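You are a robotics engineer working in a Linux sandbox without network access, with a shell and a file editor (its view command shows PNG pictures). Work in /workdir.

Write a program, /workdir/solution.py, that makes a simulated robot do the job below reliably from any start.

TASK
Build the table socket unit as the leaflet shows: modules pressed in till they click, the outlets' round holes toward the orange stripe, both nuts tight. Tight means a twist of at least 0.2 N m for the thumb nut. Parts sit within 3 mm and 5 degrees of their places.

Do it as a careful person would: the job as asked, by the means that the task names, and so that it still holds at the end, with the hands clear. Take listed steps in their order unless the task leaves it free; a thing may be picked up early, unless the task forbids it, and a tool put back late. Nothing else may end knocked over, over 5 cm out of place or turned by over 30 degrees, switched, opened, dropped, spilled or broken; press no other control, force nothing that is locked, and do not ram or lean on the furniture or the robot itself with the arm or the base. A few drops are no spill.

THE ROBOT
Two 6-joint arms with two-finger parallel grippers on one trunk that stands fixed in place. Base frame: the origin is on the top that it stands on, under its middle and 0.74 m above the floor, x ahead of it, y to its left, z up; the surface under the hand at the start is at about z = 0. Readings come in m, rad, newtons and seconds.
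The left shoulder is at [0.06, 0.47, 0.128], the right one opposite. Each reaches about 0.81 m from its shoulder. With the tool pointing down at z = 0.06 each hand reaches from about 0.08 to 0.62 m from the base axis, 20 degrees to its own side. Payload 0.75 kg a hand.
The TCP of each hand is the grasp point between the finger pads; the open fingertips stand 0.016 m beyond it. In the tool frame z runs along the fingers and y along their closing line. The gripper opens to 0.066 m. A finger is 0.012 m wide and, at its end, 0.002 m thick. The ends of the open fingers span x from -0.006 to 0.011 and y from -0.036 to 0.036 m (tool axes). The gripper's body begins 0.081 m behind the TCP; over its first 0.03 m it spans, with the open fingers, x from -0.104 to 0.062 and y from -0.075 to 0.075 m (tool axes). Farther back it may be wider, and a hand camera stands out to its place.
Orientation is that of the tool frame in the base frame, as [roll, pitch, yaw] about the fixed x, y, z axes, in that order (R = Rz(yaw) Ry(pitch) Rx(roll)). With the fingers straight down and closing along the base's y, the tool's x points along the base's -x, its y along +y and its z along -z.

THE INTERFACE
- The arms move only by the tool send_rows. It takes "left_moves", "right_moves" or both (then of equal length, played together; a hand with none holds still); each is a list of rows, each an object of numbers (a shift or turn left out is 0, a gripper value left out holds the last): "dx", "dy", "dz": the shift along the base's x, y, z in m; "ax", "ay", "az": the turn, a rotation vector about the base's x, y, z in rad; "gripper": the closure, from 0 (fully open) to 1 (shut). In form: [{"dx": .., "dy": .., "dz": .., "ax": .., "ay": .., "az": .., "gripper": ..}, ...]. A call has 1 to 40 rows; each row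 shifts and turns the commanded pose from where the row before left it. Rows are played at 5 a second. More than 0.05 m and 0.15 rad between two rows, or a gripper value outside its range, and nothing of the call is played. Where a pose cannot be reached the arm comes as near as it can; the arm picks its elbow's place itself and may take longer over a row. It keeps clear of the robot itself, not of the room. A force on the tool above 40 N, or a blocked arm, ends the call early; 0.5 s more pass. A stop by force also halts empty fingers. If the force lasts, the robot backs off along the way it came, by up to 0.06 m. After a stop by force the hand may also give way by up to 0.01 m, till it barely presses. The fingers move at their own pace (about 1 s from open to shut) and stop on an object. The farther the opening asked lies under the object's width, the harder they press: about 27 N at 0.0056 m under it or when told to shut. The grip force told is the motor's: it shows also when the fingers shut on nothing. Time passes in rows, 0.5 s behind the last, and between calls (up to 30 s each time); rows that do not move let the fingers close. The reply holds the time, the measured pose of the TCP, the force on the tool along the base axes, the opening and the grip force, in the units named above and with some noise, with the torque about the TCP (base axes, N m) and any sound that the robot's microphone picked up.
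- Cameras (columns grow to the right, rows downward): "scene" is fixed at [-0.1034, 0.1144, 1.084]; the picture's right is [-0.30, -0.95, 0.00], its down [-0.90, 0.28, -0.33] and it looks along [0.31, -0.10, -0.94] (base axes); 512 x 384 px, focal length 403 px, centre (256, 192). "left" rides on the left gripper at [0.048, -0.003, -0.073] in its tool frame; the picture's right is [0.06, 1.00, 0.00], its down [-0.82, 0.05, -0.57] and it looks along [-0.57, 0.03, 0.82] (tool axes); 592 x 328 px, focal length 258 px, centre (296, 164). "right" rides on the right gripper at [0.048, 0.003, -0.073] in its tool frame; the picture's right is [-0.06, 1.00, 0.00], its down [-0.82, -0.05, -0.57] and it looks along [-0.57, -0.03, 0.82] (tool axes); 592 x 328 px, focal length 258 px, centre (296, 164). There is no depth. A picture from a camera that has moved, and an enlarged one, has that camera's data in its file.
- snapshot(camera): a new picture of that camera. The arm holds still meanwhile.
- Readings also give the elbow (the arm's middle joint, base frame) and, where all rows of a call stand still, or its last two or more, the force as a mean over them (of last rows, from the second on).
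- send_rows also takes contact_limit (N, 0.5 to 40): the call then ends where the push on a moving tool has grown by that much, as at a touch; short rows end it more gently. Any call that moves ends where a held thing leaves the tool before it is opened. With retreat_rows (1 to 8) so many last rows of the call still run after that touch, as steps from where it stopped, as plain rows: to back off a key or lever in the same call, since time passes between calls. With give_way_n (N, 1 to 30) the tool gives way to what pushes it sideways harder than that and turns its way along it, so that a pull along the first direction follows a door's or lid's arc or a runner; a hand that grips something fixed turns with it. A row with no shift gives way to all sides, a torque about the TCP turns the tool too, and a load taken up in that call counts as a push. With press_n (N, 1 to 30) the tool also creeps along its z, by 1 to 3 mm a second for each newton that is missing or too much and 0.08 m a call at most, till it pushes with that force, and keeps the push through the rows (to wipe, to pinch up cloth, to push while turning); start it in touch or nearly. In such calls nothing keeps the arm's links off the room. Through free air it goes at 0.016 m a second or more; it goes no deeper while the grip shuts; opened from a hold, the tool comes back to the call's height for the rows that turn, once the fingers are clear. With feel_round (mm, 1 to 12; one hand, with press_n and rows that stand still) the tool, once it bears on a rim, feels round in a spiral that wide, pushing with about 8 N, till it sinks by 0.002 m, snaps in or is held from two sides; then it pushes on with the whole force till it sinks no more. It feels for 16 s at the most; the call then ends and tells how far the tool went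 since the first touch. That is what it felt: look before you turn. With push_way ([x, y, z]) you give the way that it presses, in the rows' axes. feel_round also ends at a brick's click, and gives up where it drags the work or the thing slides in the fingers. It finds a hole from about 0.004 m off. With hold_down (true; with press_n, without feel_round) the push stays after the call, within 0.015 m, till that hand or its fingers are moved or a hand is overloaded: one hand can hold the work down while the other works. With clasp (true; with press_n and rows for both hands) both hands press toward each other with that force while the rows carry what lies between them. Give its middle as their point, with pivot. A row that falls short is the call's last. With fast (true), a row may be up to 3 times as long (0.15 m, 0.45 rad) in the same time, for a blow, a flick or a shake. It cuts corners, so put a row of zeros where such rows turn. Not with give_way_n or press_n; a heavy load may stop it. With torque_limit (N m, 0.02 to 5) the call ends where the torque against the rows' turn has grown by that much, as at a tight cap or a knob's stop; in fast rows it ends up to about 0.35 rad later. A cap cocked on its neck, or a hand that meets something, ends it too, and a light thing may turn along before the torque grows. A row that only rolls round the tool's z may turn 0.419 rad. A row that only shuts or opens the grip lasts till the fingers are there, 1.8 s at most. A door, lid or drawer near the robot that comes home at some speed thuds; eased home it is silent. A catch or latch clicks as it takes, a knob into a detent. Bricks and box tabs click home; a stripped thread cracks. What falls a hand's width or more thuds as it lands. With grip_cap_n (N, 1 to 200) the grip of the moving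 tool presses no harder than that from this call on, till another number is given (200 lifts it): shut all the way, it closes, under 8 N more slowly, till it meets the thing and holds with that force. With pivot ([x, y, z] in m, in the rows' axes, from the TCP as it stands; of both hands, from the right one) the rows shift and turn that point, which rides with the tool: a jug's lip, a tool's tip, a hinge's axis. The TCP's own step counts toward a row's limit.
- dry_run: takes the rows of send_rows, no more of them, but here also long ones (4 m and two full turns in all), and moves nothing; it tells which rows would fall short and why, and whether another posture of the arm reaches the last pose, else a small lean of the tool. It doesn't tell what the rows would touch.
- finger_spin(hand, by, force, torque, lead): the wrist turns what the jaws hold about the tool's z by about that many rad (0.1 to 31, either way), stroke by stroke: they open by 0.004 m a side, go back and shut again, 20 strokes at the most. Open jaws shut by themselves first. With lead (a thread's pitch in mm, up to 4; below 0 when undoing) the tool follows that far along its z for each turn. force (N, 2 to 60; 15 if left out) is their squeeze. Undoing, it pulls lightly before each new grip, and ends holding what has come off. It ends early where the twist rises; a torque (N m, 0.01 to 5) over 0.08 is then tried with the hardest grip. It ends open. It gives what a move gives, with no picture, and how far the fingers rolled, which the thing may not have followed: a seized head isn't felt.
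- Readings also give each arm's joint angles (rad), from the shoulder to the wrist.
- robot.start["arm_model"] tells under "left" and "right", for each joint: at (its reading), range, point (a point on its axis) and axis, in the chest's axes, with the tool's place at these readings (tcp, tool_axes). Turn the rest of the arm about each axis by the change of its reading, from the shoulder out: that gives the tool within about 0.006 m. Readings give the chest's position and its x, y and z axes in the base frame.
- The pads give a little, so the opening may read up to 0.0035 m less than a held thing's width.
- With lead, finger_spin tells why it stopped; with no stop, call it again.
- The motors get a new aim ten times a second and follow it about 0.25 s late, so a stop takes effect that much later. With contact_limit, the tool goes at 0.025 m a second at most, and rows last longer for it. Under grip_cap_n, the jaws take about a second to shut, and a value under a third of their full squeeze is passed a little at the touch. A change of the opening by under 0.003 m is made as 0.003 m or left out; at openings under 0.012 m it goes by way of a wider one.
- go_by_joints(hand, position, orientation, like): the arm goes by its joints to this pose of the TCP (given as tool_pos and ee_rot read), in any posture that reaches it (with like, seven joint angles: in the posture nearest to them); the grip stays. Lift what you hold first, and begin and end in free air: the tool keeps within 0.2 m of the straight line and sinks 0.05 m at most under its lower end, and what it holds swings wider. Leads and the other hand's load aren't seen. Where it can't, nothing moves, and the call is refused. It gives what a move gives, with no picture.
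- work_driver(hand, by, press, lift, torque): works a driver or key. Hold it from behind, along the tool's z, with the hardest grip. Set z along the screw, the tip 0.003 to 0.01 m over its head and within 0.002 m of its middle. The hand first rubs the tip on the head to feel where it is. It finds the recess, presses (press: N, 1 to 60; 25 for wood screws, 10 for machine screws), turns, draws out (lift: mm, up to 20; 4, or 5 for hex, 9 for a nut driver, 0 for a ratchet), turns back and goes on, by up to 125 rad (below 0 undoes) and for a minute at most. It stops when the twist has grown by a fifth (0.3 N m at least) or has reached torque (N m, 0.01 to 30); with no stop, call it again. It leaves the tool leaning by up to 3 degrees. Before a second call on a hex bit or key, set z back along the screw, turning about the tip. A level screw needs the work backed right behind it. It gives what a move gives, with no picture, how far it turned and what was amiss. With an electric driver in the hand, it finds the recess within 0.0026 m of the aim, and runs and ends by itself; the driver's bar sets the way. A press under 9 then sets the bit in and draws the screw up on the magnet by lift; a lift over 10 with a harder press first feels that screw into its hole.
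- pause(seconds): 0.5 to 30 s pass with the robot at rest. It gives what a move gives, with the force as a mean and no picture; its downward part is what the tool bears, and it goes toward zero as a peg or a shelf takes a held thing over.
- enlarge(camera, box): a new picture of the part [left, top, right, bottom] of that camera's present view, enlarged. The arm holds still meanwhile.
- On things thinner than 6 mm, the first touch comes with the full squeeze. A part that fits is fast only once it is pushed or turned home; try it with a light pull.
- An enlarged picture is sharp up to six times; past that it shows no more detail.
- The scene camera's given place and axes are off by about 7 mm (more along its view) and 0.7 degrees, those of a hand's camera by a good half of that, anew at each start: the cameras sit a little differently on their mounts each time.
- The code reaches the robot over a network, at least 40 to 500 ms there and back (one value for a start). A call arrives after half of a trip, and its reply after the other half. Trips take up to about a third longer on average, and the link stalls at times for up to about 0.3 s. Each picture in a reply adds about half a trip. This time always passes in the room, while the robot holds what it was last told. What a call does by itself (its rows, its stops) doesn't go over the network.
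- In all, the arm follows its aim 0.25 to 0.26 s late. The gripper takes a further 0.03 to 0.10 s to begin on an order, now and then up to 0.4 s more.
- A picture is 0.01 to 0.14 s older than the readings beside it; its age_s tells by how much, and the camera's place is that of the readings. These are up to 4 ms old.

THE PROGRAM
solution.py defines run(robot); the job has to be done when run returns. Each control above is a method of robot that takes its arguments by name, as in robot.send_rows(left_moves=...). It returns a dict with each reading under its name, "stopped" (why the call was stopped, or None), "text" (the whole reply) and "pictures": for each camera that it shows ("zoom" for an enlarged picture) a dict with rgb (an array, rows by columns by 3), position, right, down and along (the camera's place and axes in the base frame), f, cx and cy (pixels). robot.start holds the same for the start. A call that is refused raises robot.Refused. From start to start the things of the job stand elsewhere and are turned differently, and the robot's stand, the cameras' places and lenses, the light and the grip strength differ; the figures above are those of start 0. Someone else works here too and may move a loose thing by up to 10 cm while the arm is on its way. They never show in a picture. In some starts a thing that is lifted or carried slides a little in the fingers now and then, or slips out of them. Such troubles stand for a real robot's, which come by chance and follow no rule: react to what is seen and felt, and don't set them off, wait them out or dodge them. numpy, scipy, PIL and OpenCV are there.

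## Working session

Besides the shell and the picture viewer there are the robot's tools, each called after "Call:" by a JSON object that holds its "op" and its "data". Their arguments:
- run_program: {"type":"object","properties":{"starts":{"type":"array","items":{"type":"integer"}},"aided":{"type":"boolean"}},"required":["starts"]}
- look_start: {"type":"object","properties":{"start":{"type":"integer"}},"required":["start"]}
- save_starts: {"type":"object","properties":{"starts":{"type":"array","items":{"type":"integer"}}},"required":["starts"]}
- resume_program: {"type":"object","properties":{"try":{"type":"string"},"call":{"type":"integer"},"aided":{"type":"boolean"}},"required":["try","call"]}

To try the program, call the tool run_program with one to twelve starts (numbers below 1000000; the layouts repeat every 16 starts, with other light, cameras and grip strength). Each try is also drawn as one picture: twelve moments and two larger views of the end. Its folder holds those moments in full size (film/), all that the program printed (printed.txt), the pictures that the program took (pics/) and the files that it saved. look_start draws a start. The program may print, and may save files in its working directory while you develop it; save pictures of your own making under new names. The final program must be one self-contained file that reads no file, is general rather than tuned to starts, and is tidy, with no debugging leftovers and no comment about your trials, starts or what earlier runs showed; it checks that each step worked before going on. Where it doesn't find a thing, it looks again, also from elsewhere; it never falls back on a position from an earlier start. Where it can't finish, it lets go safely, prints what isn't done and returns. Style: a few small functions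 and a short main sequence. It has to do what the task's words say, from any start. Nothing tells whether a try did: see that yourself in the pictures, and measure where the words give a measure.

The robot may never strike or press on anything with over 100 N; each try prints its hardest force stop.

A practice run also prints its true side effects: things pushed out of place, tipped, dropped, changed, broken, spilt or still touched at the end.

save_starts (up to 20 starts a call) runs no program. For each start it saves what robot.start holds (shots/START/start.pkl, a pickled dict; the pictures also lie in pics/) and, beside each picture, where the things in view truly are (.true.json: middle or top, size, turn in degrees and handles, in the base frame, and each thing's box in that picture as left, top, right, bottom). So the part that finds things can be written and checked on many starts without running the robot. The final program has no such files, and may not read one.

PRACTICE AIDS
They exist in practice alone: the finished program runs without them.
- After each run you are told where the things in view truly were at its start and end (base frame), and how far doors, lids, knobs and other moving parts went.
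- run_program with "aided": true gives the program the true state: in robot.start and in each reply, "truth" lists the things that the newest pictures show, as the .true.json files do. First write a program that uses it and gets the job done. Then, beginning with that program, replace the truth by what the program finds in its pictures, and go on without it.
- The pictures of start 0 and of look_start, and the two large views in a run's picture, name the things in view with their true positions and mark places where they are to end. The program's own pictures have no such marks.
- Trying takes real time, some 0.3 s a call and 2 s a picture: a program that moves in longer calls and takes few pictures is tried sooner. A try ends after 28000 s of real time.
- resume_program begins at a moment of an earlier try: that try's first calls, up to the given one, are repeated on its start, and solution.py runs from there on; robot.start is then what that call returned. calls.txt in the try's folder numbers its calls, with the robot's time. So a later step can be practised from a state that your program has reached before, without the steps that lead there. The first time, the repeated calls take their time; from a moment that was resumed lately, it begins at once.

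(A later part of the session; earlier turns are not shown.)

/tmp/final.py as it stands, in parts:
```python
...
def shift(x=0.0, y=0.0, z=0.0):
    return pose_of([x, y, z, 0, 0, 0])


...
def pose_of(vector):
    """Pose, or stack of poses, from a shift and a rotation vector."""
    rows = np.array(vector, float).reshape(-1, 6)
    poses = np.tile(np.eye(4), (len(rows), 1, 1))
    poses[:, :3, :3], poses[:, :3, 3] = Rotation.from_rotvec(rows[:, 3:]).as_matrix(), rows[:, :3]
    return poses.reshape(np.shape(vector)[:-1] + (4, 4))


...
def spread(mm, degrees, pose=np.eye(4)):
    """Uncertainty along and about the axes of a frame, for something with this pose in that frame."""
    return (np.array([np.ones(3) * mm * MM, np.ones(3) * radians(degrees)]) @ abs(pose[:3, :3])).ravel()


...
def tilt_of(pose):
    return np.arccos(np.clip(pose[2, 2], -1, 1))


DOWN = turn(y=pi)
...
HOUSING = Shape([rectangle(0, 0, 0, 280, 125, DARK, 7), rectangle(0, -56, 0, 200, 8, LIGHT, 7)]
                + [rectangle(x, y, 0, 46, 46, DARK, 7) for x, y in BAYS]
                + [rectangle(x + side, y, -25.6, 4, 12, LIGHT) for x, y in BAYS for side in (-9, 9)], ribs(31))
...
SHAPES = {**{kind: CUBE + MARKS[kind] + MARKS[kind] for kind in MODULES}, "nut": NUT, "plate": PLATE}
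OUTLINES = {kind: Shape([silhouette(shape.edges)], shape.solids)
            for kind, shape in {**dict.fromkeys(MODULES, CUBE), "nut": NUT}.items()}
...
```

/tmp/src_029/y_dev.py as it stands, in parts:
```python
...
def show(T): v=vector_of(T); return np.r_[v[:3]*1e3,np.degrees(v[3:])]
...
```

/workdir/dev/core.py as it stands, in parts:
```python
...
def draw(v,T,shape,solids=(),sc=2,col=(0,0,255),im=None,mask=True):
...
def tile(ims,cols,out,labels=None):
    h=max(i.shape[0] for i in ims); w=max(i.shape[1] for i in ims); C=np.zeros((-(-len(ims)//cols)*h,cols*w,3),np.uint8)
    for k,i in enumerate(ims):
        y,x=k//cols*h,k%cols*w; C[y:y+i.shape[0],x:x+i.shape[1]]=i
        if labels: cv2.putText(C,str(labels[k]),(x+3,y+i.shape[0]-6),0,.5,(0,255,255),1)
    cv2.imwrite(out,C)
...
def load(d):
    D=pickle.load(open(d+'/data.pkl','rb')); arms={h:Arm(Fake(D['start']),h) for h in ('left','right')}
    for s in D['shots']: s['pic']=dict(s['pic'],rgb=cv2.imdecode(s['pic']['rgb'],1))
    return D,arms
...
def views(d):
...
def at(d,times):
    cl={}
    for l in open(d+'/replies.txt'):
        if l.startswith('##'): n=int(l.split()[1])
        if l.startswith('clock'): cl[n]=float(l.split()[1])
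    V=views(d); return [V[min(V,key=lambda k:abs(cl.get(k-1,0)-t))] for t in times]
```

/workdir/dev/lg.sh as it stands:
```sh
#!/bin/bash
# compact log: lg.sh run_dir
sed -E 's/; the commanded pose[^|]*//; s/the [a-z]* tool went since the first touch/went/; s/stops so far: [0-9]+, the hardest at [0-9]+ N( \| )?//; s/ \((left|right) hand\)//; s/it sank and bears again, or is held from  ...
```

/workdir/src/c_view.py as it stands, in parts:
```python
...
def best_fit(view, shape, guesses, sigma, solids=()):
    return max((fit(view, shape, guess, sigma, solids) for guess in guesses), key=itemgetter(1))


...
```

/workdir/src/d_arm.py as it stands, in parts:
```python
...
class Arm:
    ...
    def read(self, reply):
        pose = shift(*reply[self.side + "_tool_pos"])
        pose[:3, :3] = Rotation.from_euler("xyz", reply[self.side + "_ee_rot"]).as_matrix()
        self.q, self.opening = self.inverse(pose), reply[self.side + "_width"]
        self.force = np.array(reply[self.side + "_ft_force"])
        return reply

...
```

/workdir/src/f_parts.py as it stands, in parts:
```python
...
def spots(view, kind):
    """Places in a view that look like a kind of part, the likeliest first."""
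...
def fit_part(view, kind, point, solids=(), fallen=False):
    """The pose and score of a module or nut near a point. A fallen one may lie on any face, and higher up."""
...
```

```bash
cd /workdir && bash dev/lg.sh runs/036_start109 | sed -n '/===== charger 0/,/===== video 0/p' | cut -c1-170; bash dev/lg.sh runs/036_start105 | sed -n '/^\[6[4-9][0-9]\]/p' | cut -c1-170
```

```text
[231] ===== charger 0
[252] part charger [ 175.41 -200.67 39.87 15.28 -7.11 -134.25] 0.91 True True 0.82
[252] plan charger 0.29
[252] right [ 7.96 0. -0.17 45.07 0. -174.27] 0.014 True [ 175.41 -200.67 39.87 15.28 -7.11 -134.25]
[257] pregrasp [ 0.32 0.38 0.34 -0.16 1.02 -0.27] 0.93
[264] held [-0.93 -0.09 0.91 0.27 -0.32 0.02] 0.9 0.0442
[270] held [-0.1 -0.01 0.13 -0.41 -0.13 -0.02] 0.84 0.0442
[270] H [ 0.41 -0.43 -0.48 0.16 0.08 0.09] 0.84
[270] at [ 3.83 -0.79 48.82 0.18 2.52 0.03]
[272] held [-0. 0. 0.01 0.08 0.03 0.02] 0.87 0.0442
[272] H [ 0.2 0.11 0.21 -0.12 -0.13 -0.02] 0.84
[272] at [-1.73 0.24 33.45 0.26 0.3 -0.22]
[292] # 70 send_rows went: [-0.0018, 0.0046, -0.0021]
[293] # 71 send_rows row 3: TOUCH
[293] held [-1.15 0. 0.33 0.07 -6.99 0. ] 0.89 0.0442
[293] H [-0.33 0.28 -0.29 0.01 0.13 -0.16] 0.79
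[293] at [ 9.11 -0.89 22.78 -0.3 -9.67 -1.97]
[297] held [ 0.03 -0. 0.01 -0.3 0.44 -0.01] 0.87 0.0442
[297] H [ 0.23 0.15 0.22 0.17 -0.05 0.16] 0.84
[297] at [-6.28 1.57 55.99 -0.44 0.43 0.05]
[297] TROUBLE the charger has to be taken anew
[297] ===== charger 1
[298] rest 0.33
[298] set down [ 237.52 -156.26 41.58 -0. -158. -0. ] [ 231.61 -156.17 42.09 0.04 0.45 -179.98]
[320] H [-0.46 0.01 0.42 -0.17 -0.06 -0.14] 0.89
[320] seat [-1.33 -0.01 -8.08 0.28 0.09 0. ] 0.4
[327] part charger [ 230.56 -155.96 42.39 0.56 0.29 -179.58] 0.84 True True 0.84
[327] plan charger 0.41
[327] right [ 7.96 0. -0.17 45.07 0. -174.27] 0.014 True [ 230.56 -155.96 42.39 0.56 0.29 -179.58]
[334] pregrasp [ 0.1 0.36 1.29 -0.34 2.14 0.11] 0.93
[341] held [-0.11 -0.06 -1.43 0.25 -2.84 0.14] 0.91 0.0442
[346] held [-0.09 -0.01 0.15 -0.29 -0.15 -0.06] 0.86 0.0442
[346] H [-0. -0.23 -0.77 0.07 0.12 0.05] 0.86
[346] at [-0.31 -0.35 45.89 -0.26 2.71 0.25]
[348] held [ 0.01 0. -0.07 -0.16 -0.26 -0.04] 0.89 0.0442
[348] H [ 0.16 0.12 -0.02 -0.04 -0.12 0.01] 0.84
[348] at [ 0.07 -0.76 36.38 -0.04 -0.22 -0.44]
[369] # 105 send_rows went: [0.0015, -0.0083, -0.009]
[371] # 106 send_rows row 4: TOUCH
[371] held [ -2.24 -0.04 0.83 0.72 -16.72 -0.01] 0.89 0.0442
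[371] H [-0.24 0.38 0.54 0.07 -0.06 0. ] 0.81
[371] at [ -6.62 -0.28 15.9 0.23 -20.58 -1.79]
[374] held [ 0.05 -0. 0.08 -0.09 0.08 0.01] 0.91 0.0442
[374] H [ 1.06 -0.63 -0.74 -0.01 0.27 -0.02] 0.88
[374] at [-41.91 18.16 44.26 -0.16 0.64 0.09]
[374] TROUBLE the charger has to be taken anew
[374] ===== charger 2
[376] rest 0.29
[376] set down [ 236.14 -156.06 45.21 -0. -172. -0. ] [ 231.27 -155.94 42.57 -1.74 0.7 179.97]
[377] # 111 send_rows right hand out of reach, approached as far as the arm can: row 1 (row 1: joint 3 at its end (1 is at the shoulder); short by 0.028 m and 0.017 rad)
[377] TROUBLE the right arm fell short
[377] ===== charger 3
[378] rest 0.29
[378] set down [ 236.14 -156.06 45.21 -0. -172. -0. ] [ 231.27 -155.94 42.57 -1.74 0.7 179.97]
[400] H [-1.61 0.62 1.04 -0.12 -0.3 -0.05] 0.9
[400] seat [-0.79 -0.1 -7.55 0.8 0.21 -0.03] 0.47
[407] part charger [ 232.58 -155.98 42.44 -0.24 0.06 -179.93] 0.86 True True 0.82
[407] plan charger 0.58
[407] left [ 0. -2.71 -3.08 -22.73 -22.73 -87.9 ] 0.014 True [ 232.58 -155.98 42.44 -0.24 0.06 -179.93]
[418] pregrasp [ 1.41 1.19 0.25 0.67 -0.44 0.03] 0.92
[425] held [-0. -1.03 -0.34 -0.14 -0.04 0.02] 0.82 0.0438
[431] held [ 0.03 -0.47 0.23 -0.09 0.09 0.06] 0.87 0.0438
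[431] H [ 0.3 -0.66 0.29 -0.09 0.18 0.03] 0.85
[431] at [ 0.65 -3.61 73.21 2.18 -0.86 -0.09]
[434] held [-0.01 -0.02 0.01 -0.05 -0.03 0.05] 0.85 0.0438
[434] H [-0.34 0.14 -0.02 0.09 -0.06 0.08] 0.81
[434] at [ 0.89 -0.56 41.04 -0.08 0.18 -0.01]
[440] # 143 send_rows went: [0.0008, 0.0001, -0.0067] | row 2: SANK
[440] held [ 0.02 0.1 0.02 0.39 0.12 -0.02] 0.76 0.0438
[440] H [ 0.55 -0.44 0.14 0.09 -0.03 -0. ] 0.61
[440] at [ 0.26 -0.81 6.54 0.69 0.35 0.22]
[449] H [-0.1 0.77 -0.24 -0.02 0.01 -0.09] 0.88
[449] seat [-0.17 0.03 6.02 0.5 -1.13 0.44] 0.91
[457] # 152 send_rows heard: snap
[461] H [-0.4 -0.01 -0.37 -0.05 -0.12 -0.06] 0.89
[461] seat [ 0.05 0.05 -2.49 2.08 -2.8 0.12] 0.92
[461] ===== video 0
[642] H [ 0.1 0.01 0.06 -0.25 -0.07 -0.01] 0.81
[642] seat [-0.07 -0.08 -0.27 0.36 0.22 -0.09] 0.92
[642] ===== outlet 0
[652] part outlet [ 267.6 269.43 42.65 0.55 -0.26 -132.9 ] 0.93 True True 0.76
[652] plan outlet 0.58
[652] left [ 2.71 0. -3.08 0. -29. 0. ] 0.014 True [ 267.6 269.43 42.65 0.55 -0.26 -132.9 ]
[661] pregrasp [ 1.68 -0.72 0.68 -0.1 -0.36 0.27] 0.93
[668] held [ 0.16 0.08 0.82 -0.17 0.21 -0.22] 0.89 0.0439
[673] held [-1.19 -0.05 -0.39 -0.37 -2.81 -0.4 ] 0.73 0.0439
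[673] H [ 0.56 -0.85 0.7 0.2 -0.3 0.38] 0.71
[673] at [-2.27 -1.49 43.01 -0.26 -0.24 -1.19]
[675] held [1.02 0.04 0.27 0.37 2.9 0.49] 0.81 0.0439
[675] H [-0.03 0.33 -0.05 -0.19 0.13 -0.02] 0.69
[675] at [ 1.66 3.11 40.85 0.76 2.6 0.75]
[681] # 307 send_rows went: [0.0, 0.0001, -0.0067] | row 2: SANK
[681] held [ 1.15 -0.16 15.91 -0.05 2.04 -0.78] 0.63 0.0439
[681] H [-0.76 0.17 0.48 0.03 0.13 -0.49] 0.56
[681] at [ 1.2 0.48 23.91 -0.19 1.7 -0.3 ]
[684] held [ -1.18 0.18 -15.81 -0.22 -3.26 0.39] 0.74 0.0439
[684] H [ 0.56 0.04 -0.68 0.13 -0.4 0.24] 0.72
[684] at [-1.72 -1.07 34.17 -0.71 -1.84 -0.03]
[686] held [ 0.66 0.03 -0.2 0.16 1.28 0.4 ] 0.86 0.0439
[686] H [ 0.25 -0.65 0.61 -0.02 0.31 0.42] 0.69
[686] at [-0.11 2.01 43.85 0.43 0.27 0.4 ]
[696] # 315 send_rows went: [0.0001, 0.0, -0.0016] | row 2: SANK
[696] held [ 7.2 -0.04 14.72 0.57 4.46 0.14] 0.59 0.0439
[696] H [-0.42 0.54 0.11 -0.15 0.2 -0.67] 0.5
[696] at [ 7.02 0.34 22.53 0.67 3.79 0.68]
[699] held [15.45 0.54 1.24 0.51 11.54 0.56] 0.89 0.0439
[699] H [-0.07 -0.25 -0.32 0.22 -0.41 0.35] 0.54
[699] at [16.45 -0.53 53.2 -0.04 12.7 -0.18]
[699] TROUBLE the outlet has to be taken anew
[699] ===== outlet 1
```

```bash
cd /workdir && cat > /tmp/v.py <<'F'
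exec(open('/workdir/dev/core.py').read())
d='/workdir/runs/036_start103'
V=at(d,[1332,1354,1387])
_fit=fit
def fit(view,shape,guess,sigma,solids=()):
    p,s=_fit(view,shape,guess,sigma,solids); print('   ',np.round(show(guess)[:3]),round(np.degrees(tilt_of(guess))),'->',np.round(show(p)[:3]),round(np.degrees(tilt_of(p))),round(s,2)); return p,s
for v in V[:2]:
    for pt in spots(v,'nut'):
        if norm(pt[:2]-[.209,-.2295])<.03:
            p,s=fit_part(v,'nut',pt,(),True); print(show(p),s)
F
python /tmp/v.py; sed -n 60,165p src/c_view.py
```

```text
    [ 208. -230.    9.] 180 -> [ 210. -228.    7.] 176 0.78
    [ 208. -230.   27.] 0 -> [ 209. -228.   26.] 4 0.73
    [ 214. -221.   16.] 109 -> [ 211. -225.   12.] 155 0.8
    [ 200. -231.   21.] 73 -> [ 204. -231.   15.] 66 0.66
    [ 200. -232.   22.] 67 -> [ 207. -231.   30.] 24 0.73
    [ 205. -231.   10.] 157 -> [ 210. -227.   10.] 169 0.78
    [ 205. -239.   27.] 157 -> [ 211. -231.   11.] 166 0.62
    [ 214. -226.   10.] 157 -> [ 212. -225.   12.] 156 0.82
    [ 210. -237.   21.] 75 -> [ 209. -233.   14.] 59 0.67
    [ 214. -231.   10.] 157 -> [ 210. -227.   10.] 169 0.79
    [ 211. -230.   27.] 23 -> [ 208. -230.   28.] 9 0.66
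    [ 208. -227.   27.] 23 -> [ 208. -230.   28.] 9 0.67
    [ 213. -237.   21.] 75 -> [ 209. -233.   13.] 62 0.65
    [ 218. -221.   18.] 90 -> [ 211. -225.   13.] 156 0.84
[ 208.97 -228.53   25.39    4.3     4.37 -174.27] 0.6909547738693468
    [ 208. -230.   27.] 0 -> [ 209. -229.   27.] 3 0.74
    [ 208. -230.    9.] 180 -> [ 210. -228.    8.] 176 0.78
    [ 202. -234.   22.] 67 -> [ 207. -231.   30.] 21 0.73
    [ 202. -234.   22.] 67 -> [ 208. -231.   30.] 21 0.71
    [ 207. -232.   22.] 69 -> [ 208. -231.   30.] 20 0.73
    [ 208. -234.   10.] 157 -> [ 210. -228.   10.] 173 0.76
    [ 200. -241.   38.] 72 -> [ 207. -238.   34.] 44 0.7
    [ 200. -232.   21.] 77 -> [ 205. -231.   13.] 56 0.69
    [ 208. -223.   10.] 157 -> [ 211. -225.   11.] 160 0.83
    [ 210. -237.   21.] 75 -> [ 213. -232.   13.] 51 0.63
    [ 205. -231.   10.] 157 -> [ 210. -228.   10.] 173 0.76
    [ 204. -233.   18.] 90 -> [ 205. -231.   14.] 58 0.68
    [ 211. -230.   27.] 23 -> [ 208. -230.   28.] 7 0.66
    [ 205. -231.   44.] 23 -> [ 207. -230.   35.] 15 0.56
[ 208.78 -228.91   26.09    3.81    4.09 -174.11] 0.6818181818181819
            eye = apply(inv(solid), self.camera[None, :3, 3])
            rays = apply(inv(solid), points) - eye + 1e-12
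            low, high = np.sort([(-1 - eye) / rays, (1 - eye) / rays], 0)
            seen &= low.max(1) > np.minimum(high.min(1), depth)
        edges = shape.edges[seen]
        edges[:, 3:6] *= np.sign((inv(pose) @ self.camera)[2, 3] - edges[:, 2:3])
        return edges

    def mismatch(self, poses, edges, reach):
        """For each pose, how far the edges lie from like ones in the picture, from 0 to 1."""
        pixels, normals = self.project(poses, edges)
        direction = np.round(np.arctan2(normals[..., 1], normals[..., 0]) / (2 * pi) * DIRECTIONS).astype(int)
        where = self.index(pixels)
        away = self.distances[(direction % DIRECTIONS + DIRECTIONS * (edges[:, 6] == EITHER), *where)]
        return (np.where(self.free[where], np.minimum(away / reach, 1), 0.7).sum(-1) + 1) / (len(edges) + 1)

    def match(self, pose, edges, reach):
        """The picture's edge next to each sample: its pixel, its normal and whether there is one."""
        pixels, normals = self.project(pose, edges)
        normals /= norm(normals, axis=1, keepdims=True) + 1e-12
        offsets = np.arange(-reach - 1, reach + 1.1, 0.25)
        line = np.float32(pixels[:, None] + offsets[:, None] * normals[:, None])
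        colours = cv2.remap(self.smooth, line[..., 0], line[..., 1], cv2.INTER_LINEAR, borderMode=cv2.BORDER_REPLICATE)
        slope, offsets = colours[:, 4:] - colours[:, :-4], offsets[2:-2]
        rising = slope.max(2) + slope.min(2) >= 0
        strength = norm(slope, axis=2) * (rising | (edges[:, 6:7] == EITHER))
        best = (strength * np.exp(-0.5 * (offsets / reach) ** 2)).argmax(1)
        weight = np.exp(-0.5 * (offsets - offsets[best, None]) ** 2) * strength ** 4 + 1e-9
        offset = (weight * offsets).sum(1) / weight.sum(1)
        found = (strength[np.arange(len(best)), best] > 4) & (abs(offsets[best]) < reach)
        return pixels + offset[:, None] * normals, normals, found


def search(view, shape, guess, sigma, solids=(), rounds=12, count=300):
    """Cross-entropy search for the pose, near a guess, at which a shape's edges meet the picture's."""
    mean, covariance = np.zeros(6), np.diag(sigma ** 2)
    scale = view.focal / norm(guess[:3, 3] - view.camera[:3, 3])
    for reach in np.geomspace(np.clip(2 * scale * sigma[:3].max(), 4, 16), 2.5, rounds):
        edges = view.visible(guess @ pose_of(mean), shape, solids)
        if len(edges) < 8:
            break
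        tries = RANDOM.multivariate_normal(mean, covariance, count)
        tries[0] = mean
        cost = view.mismatch(guess @ pose_of(tries), edges[::1 + len(edges) // 250], reach)
        best = tries[np.argsort(cost + 0.002 * ((tries / sigma) ** 2).sum(1))[:count // 10]]
        moved, mean = best.mean(0) - mean, best.mean(0)
        covariance = 1.2 * np.cov(best.T) + 0.15 * np.outer(moved, moved) + 0.1 * covariance
    return guess @ pose_of(mean)


def refine(view, shape, pose, guess, sigma, solids=()):
    """Fits a pose to a fraction of a pixel. Its score is about the share of the edges that were found."""
    offset, score = vector_of(inv(guess) @ pose) / sigma, 0.0
    for reach in (4, 3, 2, 2):
        edges = view.visible(pose, shape, solids)
        if len(edges) < 8:
            return pose, 0.0
        pixels, normals, found = view.match(pose, edges, reach)

        def misses(x):
            miss = ((view.project(guess @ pose_of(x * sigma), edges)[0] - pixels) * normals).sum(1)[found]
            return np.r_[np.sign(miss) * np.sqrt(np.log1p((5 * miss / reach) ** 2)), x]

        result = least_squares(misses, offset, max_nfev=20)
        offset, score = result.x, (abs(result.fun[:-6]) < 1.4).sum() / (len(edges) + min(len(shape.edges) / 20, 30))
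        pose = guess @ pose_of(offset * sigma)
    return pose, score


def fit(view, shape, guess, sigma, solids=()):
    return refine(view, shape, search(view, shape, guess, sigma, solids), guess, sigma, solids)


def best_fit(view, shape, guesses, sigma, solids=()):
    return max((fit(view, shape, guess, sigma, solids) for guess in guesses), key=itemgetter(1))


def fit_grid(view, shape, guess, solids=()):
    """Fits the housing or the plate, and makes sure that it is not a bay off."""
    sigma = spread(10, 4)
    pose, _ = fit(view, shape, guess, sigma, solids)
    others = [pose @ shift(x, y) for x, y in product((0, -PITCH, PITCH), repeat=2) if x or y]
    others.sort(key=lambda other: view.mismatch(other, view.visible(other, shape, solids), 3))
    fits = [refine(view, shape, other, other, sigma, solids) for other in [pose] + others[:3]]
    return max(fits, key=lambda found: found[1] + 0.04 * (found is fits[0]))


def orange(view, pose):
    """How orange the picture is where a housing in this pose has its stripe."""
    where = view.index(view.pixels(apply(pose, np.linspace((-95, -56, 0), (95, -56, 0), 40) * MM)))
    red, _, blue = view.smooth[where].T
    return max(0, np.sort((red - blue) * view.free[where])[-12:].mean())


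def scan(view, shape, height, tilt=0.0):
    """Poses of a large flat shape anywhere in the work area, the likeliest first."""
    edges = shape.edges[abs(shape.edges[:, 2]) < MM][::3]
    grid = np.mgrid[0.1:0.53:0.012, -0.24:0.25:0.012, height:1:1, 0:1, 0:1, 0:2 * pi:0.12].reshape(6, -1).T
    reach = 0.01 * view.focal / apply(inv(view.camera), grid[:, :3])[:, 2:].clip(0.1)
    parts = np.array_split(np.arange(len(grid)), 40)
    cost = np.concatenate([view.mismatch(pose_of(grid[part]) @ turn(x=tilt), edges, reach[part]) for part in parts])
    for _ in range(8):
        best = grid[cost.argmin()]
        cost[norm((grid - best) / [0.04, 0.04, 1, 1, 1, 0.3], axis=1) < 1] = 1
        yield pose_of(best) @ turn(x=tilt)
```

```bash
cd /workdir && cat src/b_shapes.py | sed -n 1,104p; cat > /tmp/v.py <<'F'
exec(open('/workdir/dev/core.py').read())
d='/workdir/runs/036_start105'
V=at(d,[673,675,681,684,686,696,699])
ims=[draw(v,None,None,sc=1) for v in V]
tile(ims,3,'/tmp/a.png',[v.s['n'] for v in V])
F
python /tmp/v.py
```

```text
# ---------------------------------------------------------------- the kit, in mm

BAYS = [(52 * (column - 1.5), 52 * (0.5 - row)) for row in range(2) for column in range(4)]
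LEAFLET = ["charger", "video", "network", "audio", "fuse", "outlet", "outlet", "outlet"]
STUDS = [-122, 122]
PITCH, THREAD_PITCH = 52 * MM, 1.25
MODULE_TOP, PLATE_TOP, NUT_TOP = 12, 9, 27        # heights over the housing's top
EITHER, LIGHT, DARK = 0, 1, -1                    # an outline's inside against its outside


def outline(corners, inside=EITHER, step=4, closed=True):
    """Samples along a polygon: point, tangent (lighter side to its left), whether that counts, and a 1."""
    corners, rows = np.array(corners, float), []
    for a, b in list(zip(corners, np.roll(corners, -1, 0)))[:None if closed else -1]:
        count = max(1, round(norm(b - a) / step))
        tangent = (b - a) / norm(b - a) * (inside or 1)
        rows += [[*(a + (b - a) * (k + 0.5) / count) * MM, *tangent, abs(inside), 1] for k in range(count)]
    return np.array(rows)


def silhouette(samples):
    """Marks samples as showing only where nothing of their own thing lies behind them."""
    return np.c_[samples[:, :7], np.full(len(samples), np.inf)]


def rectangle(x, y, z, length, width, inside=EITHER, step=4):
    signs = [(-1, -1), (1, -1), (1, 1), (-1, 1)]
    return outline([(x + i * length / 2, y + j * width / 2, z) for i, j in signs], inside, step)


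def circle(x, y, z, diameter, inside=EITHER, count=12, lobes=0.0):
    angles = np.arange(count) * 2 * pi / count
    radii = diameter / 2 / np.cos(pi / count) + lobes * np.cos(12 * angles)
    return outline([(x + r * np.cos(a), y + r * np.sin(a), z) for r, a in zip(radii, angles)], inside, 99)


def block(x, y, top, length, width, height):
    """A solid that hides what is behind it, as the map of the cube from -1 to 1 onto it."""
    return shift(x * MM, y * MM, (top - height / 2) * MM) @ np.diag([*np.r_[length, width, height] * MM / 2, 1])


def ribs(height):
    """The solids round the eight bays or windows."""
    return ([block(0, y, -0.3, 280, 13.4 if y else 6, height) for y in (-55.7, 0, 55.7)]
            + [block(x, 0, -0.3, 39 if abs(x) > 100 else 6, 125, height) for x in (-120.5, -52, 0, 52, 120.5)])


class Shape:
    """The edges that a thing shows and the solids that it is made of."""

    def __init__(self, edges=(), solids=()):
        self.edges, self.solids = np.vstack([np.zeros((0, 8)), *edges]), list(solids)

    def at(self, pose):
        edges = np.c_[apply(pose, self.edges[:, :3]), self.edges[:, 3:6] @ pose[:3, :3].T, self.edges[:, 6:]]
        return Shape([edges], [pose @ solid for solid in self.solids])

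    def __add__(self, other):
        return Shape([self.edges, other.edges], self.solids + other.solids)


MARKS = {
    "charger": Shape(rectangle(0, y, 0, 13.7, 5.65, DARK, 3) for y in (-8, 8)),
    "video": Shape([rectangle(0, 0, 0, 19.6, 6.1, DARK, 2)]),
    "network": Shape(rectangle(0, y, 0, 12.8, 10.4, DARK, 3) for y in (-9.2, 9.2)),
    "audio": Shape([circle(0, 0, 0, 13.7, LIGHT, 16), circle(0, 0, 0, 6.4, DARK)]),
    "fuse": Shape([circle(0, 0, 0, 20.7, DARK, 24)]),
    "outlet": Shape([rectangle(x, 6.4, 0, 3.9, 11, DARK, 3) for x in (-6.4, 6.4)] + [circle(0, -9.2, 0, 8.6, DARK)]),
}
CUBE = Shape([rectangle(0, 0, -1.1, 45, 45), silhouette(rectangle(0, 0, -33, 45, 45, step=6)),
              rectangle(0, 0, -36, 41.6, 41.6, step=6)]
             + [outline([(x, y, -2), (x, y, -33)], step=6, closed=False) for x, y in product((-22.1, 22.1), repeat=2)],
             [block(0, 0, -1.2, 44, 44, 31.7), block(0, 0, -32, 41, 41, 3.8)])
HOUSING = Shape([rectangle(0, 0, 0, 280, 125, DARK, 7), rectangle(0, -56, 0, 200, 8, LIGHT, 7)]
                + [rectangle(x, y, 0, 46, 46, DARK, 7) for x, y in BAYS]
                + [rectangle(x + side, y, -25.6, 4, 12, LIGHT) for x, y in BAYS for side in (-9, 9)], ribs(31))
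PLATE = Shape([rectangle(0, 0, 0, 280, 125, step=7), rectangle(0, 0, 19, 100, 4, step=7)]
              + [rectangle(x, y, 0, 46.5, 46.5, step=7) for x, y in BAYS] + [circle(x, 0, 0, 8.7) for x in STUDS],
              [block(0, 0, 18.7, 99.6, 3.6, 19), *ribs(6.7)])
NUT = Shape([silhouette(circle(0, 0, z, 26.4, DARK, 72, lobes=0.42)) for z in (-2.2, -16.5)]
            + [silhouette(outline([(x, y, -3), (x, y, -16)], step=2, closed=False))
               for x, y in 13.6 * np.c_[np.cos(np.arange(12) * pi / 6), np.sin(np.arange(12) * pi / 6)]]
            + [circle(0, 0, 0, 23.6, count=24), silhouette(circle(0, 0, -18, 24, count=24))],
            [turn(z=a) @ block(0, 0, *size) for a in np.arange(6) * pi / 6
             for size in ((-2.4, 25, 6.7, 13.9), (-0.2, 22.3, 6, 17.6))])
MODULES = list(MARKS)
SHAPES = {**{kind: CUBE + MARKS[kind] + MARKS[kind] for kind in MODULES}, "nut": NUT, "plate": PLATE}
OUTLINES = {kind: Shape([silhouette(shape.edges)], shape.solids)
            for kind, shape in {**dict.fromkeys(MODULES, CUBE), "nut": NUT}.items()}
SYMMETRY = {"outlet": 1, "charger": 2, "video": 2, "network": 2, "fuse": 4, "audio": 4, "plate": 2, "nut": 12}
HEIGHT = {**dict.fromkeys(MODULES, 36 * MM), "nut": 18 * MM, "plate": 7 * MM}
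WIDTH = {**dict.fromkeys(MODULES, 45 * MM), "nut": 27 * MM, "plate": 4 * MM}


def fingertips(opening):
    """The edges of the two fingers that the hand's camera sees, in the tool frame."""
    edges = []
    for side in (-1, 1):
        y = opening / MM / 2
        corners = [(14.9, y + 7.75, -9), (8.4, y + 1.5, 16), (8.4, y, 16), (-1.8, y, 16), (-12.2, y + 2.75, -9)]
        edges.append(outline(np.array(corners) * [1, side, 1], LIGHT * side, 1.5, closed=False))
    return Shape(edges)
```

View /tmp/a.png

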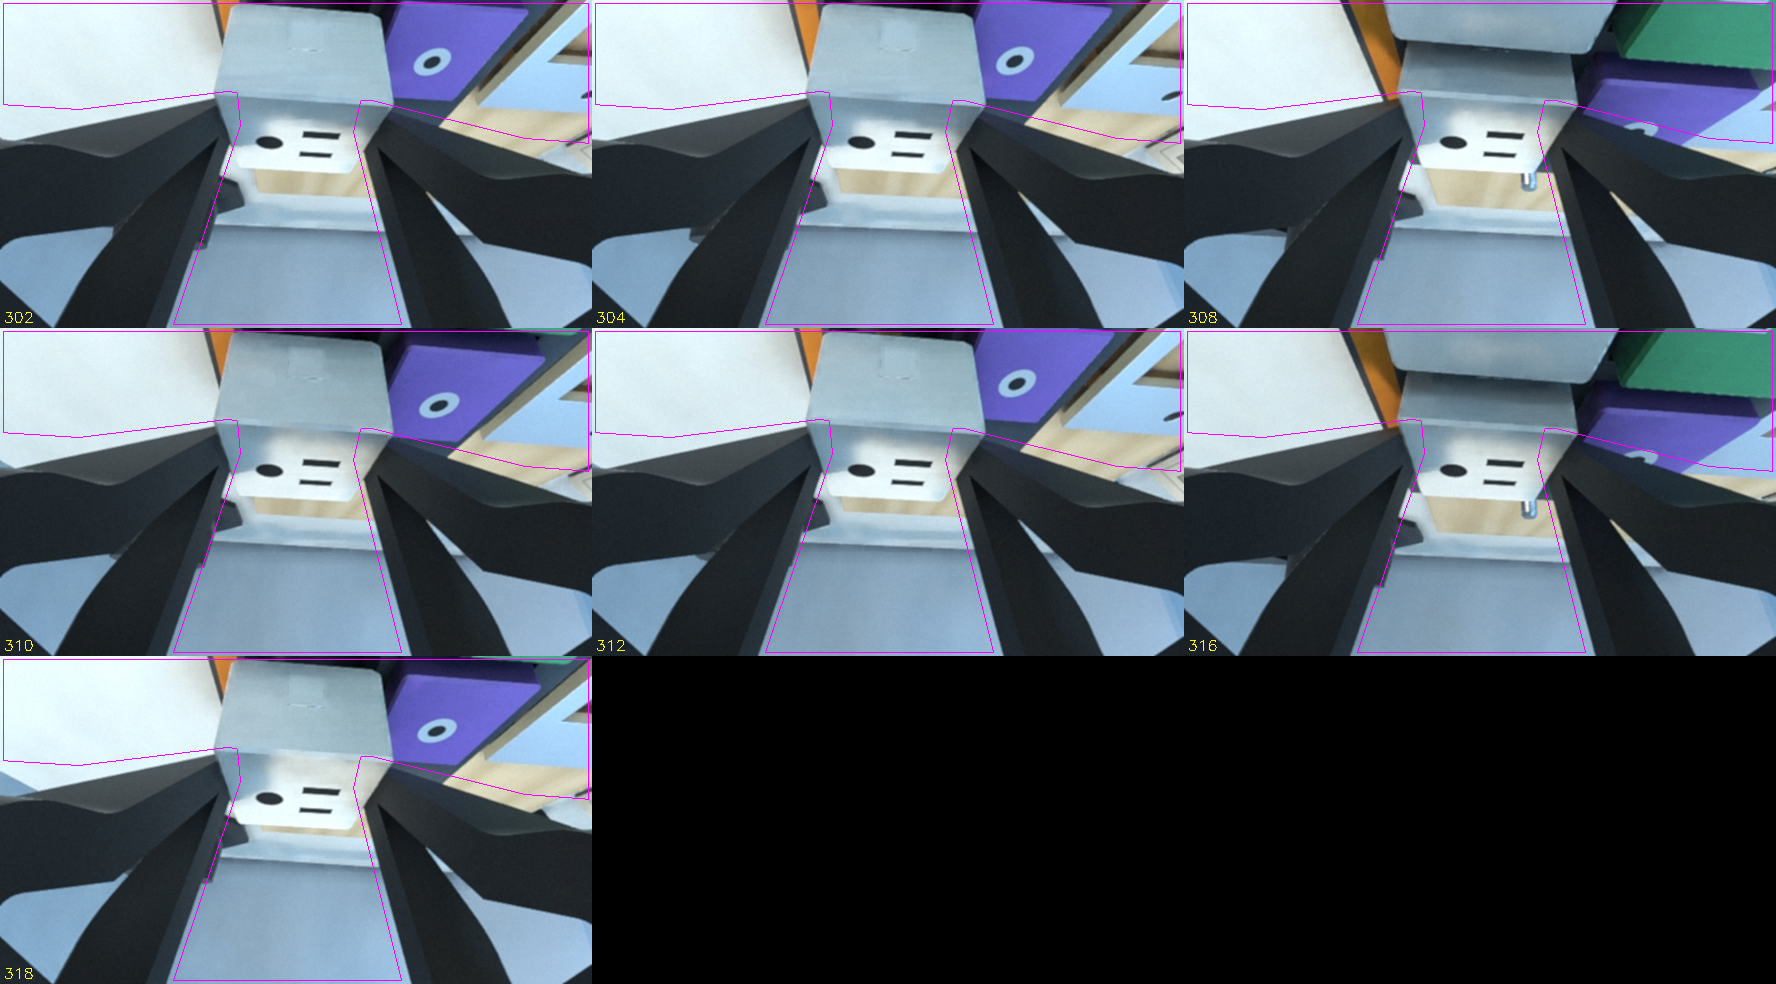

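```bash
cd /workdir && cat > /tmp/v.py <<'F'
exec(open('/workdir/dev/core.py').read())
d='/workdir/runs/036_start105'
S=pickle.load(open(d+'/state_7.pkl','rb'))
V=views(d)
unit=sum((SHAPES[k].at(p) for k,p in S['fitted']),HOUSING)
held0=inv(pose_of(np.r_[np.array([2.71,0,-3.08])*1e-3,0,0,0]))
g=DOWN@pose_of(np.r_[np.array([2.71,0,-3.08])*1e-3,radians([0,-29,0])])
held=inv(g)
for n in (302,304,308,310,312,316,318):
    v=V[n]
    sigma=spread([3,.4,3],[.7,6,.7],held)
    guesses=[v.tool@shift(z=z)@held for z in (0,0,.004,.008)]
    eye=(inv(guesses[0])@v.camera)[:3,3]
    out=[]
    for sh in (OUTLINES['outlet'],SHAPES['outlet']):
      for sol in ((),unit.at(S['housing']).solids):
        p,s=best_fit(v,sh,guesses,sigma,sol); o=show(inv(v.tool@held)@p); out.append((np.round(o[[0,2,4]],1).tolist(),round(float(s),2)))
    print(n,round(eye[2]/norm(eye),2),out)
F
python /tmp/v.py
```

```text
302 0.5 [([-1.0, 0.4, -2.6], 0.73), ([-1.1, 0.4, -2.7], 0.73), ([0.0, 0.7, 0.4], 0.78), ([0.0, 0.7, 0.5], 0.79)]
304 0.5 [([-1.0, 0.5, -2.5], 0.75), ([-1.0, 0.5, -2.5], 0.75), ([-0.0, 0.7, 0.3], 0.8), ([-0.0, 0.7, 0.3], 0.81)]
308 0.5 [([6.5, 15.4, 3.1], 0.61), ([0.0, 0.8, -0.5], 0.76), ([0.1, 0.8, -0.3], 0.76), ([0.1, 0.8, -0.3], 0.89)]
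310 0.5 [([-1.0, 0.4, -2.7], 0.74), ([-1.0, 0.3, -2.8], 0.73), ([-0.1, 0.8, 0.2], 0.86), ([-0.1, 0.8, 0.2], 0.86)]
312 0.5 [([-1.0, 0.3, -2.8], 0.75), ([-1.0, 0.4, -2.8], 0.75), ([0.0, 0.7, 0.4], 0.86), ([0.0, 0.7, 0.4], 0.86)]
316 0.5 [([5.8, 15.1, 3.1], 0.56), ([0.1, 0.9, -0.0], 0.77), ([0.1, 0.8, -0.2], 0.76), ([0.1, 0.8, -0.2], 0.9)]
318 0.5 [([-1.2, 0.3, -3.2], 0.77), ([-1.2, 0.3, -3.2], 0.78), ([-0.1, 0.8, 0.3], 0.86), ([-0.1, 0.8, 0.3], 0.86)]
```

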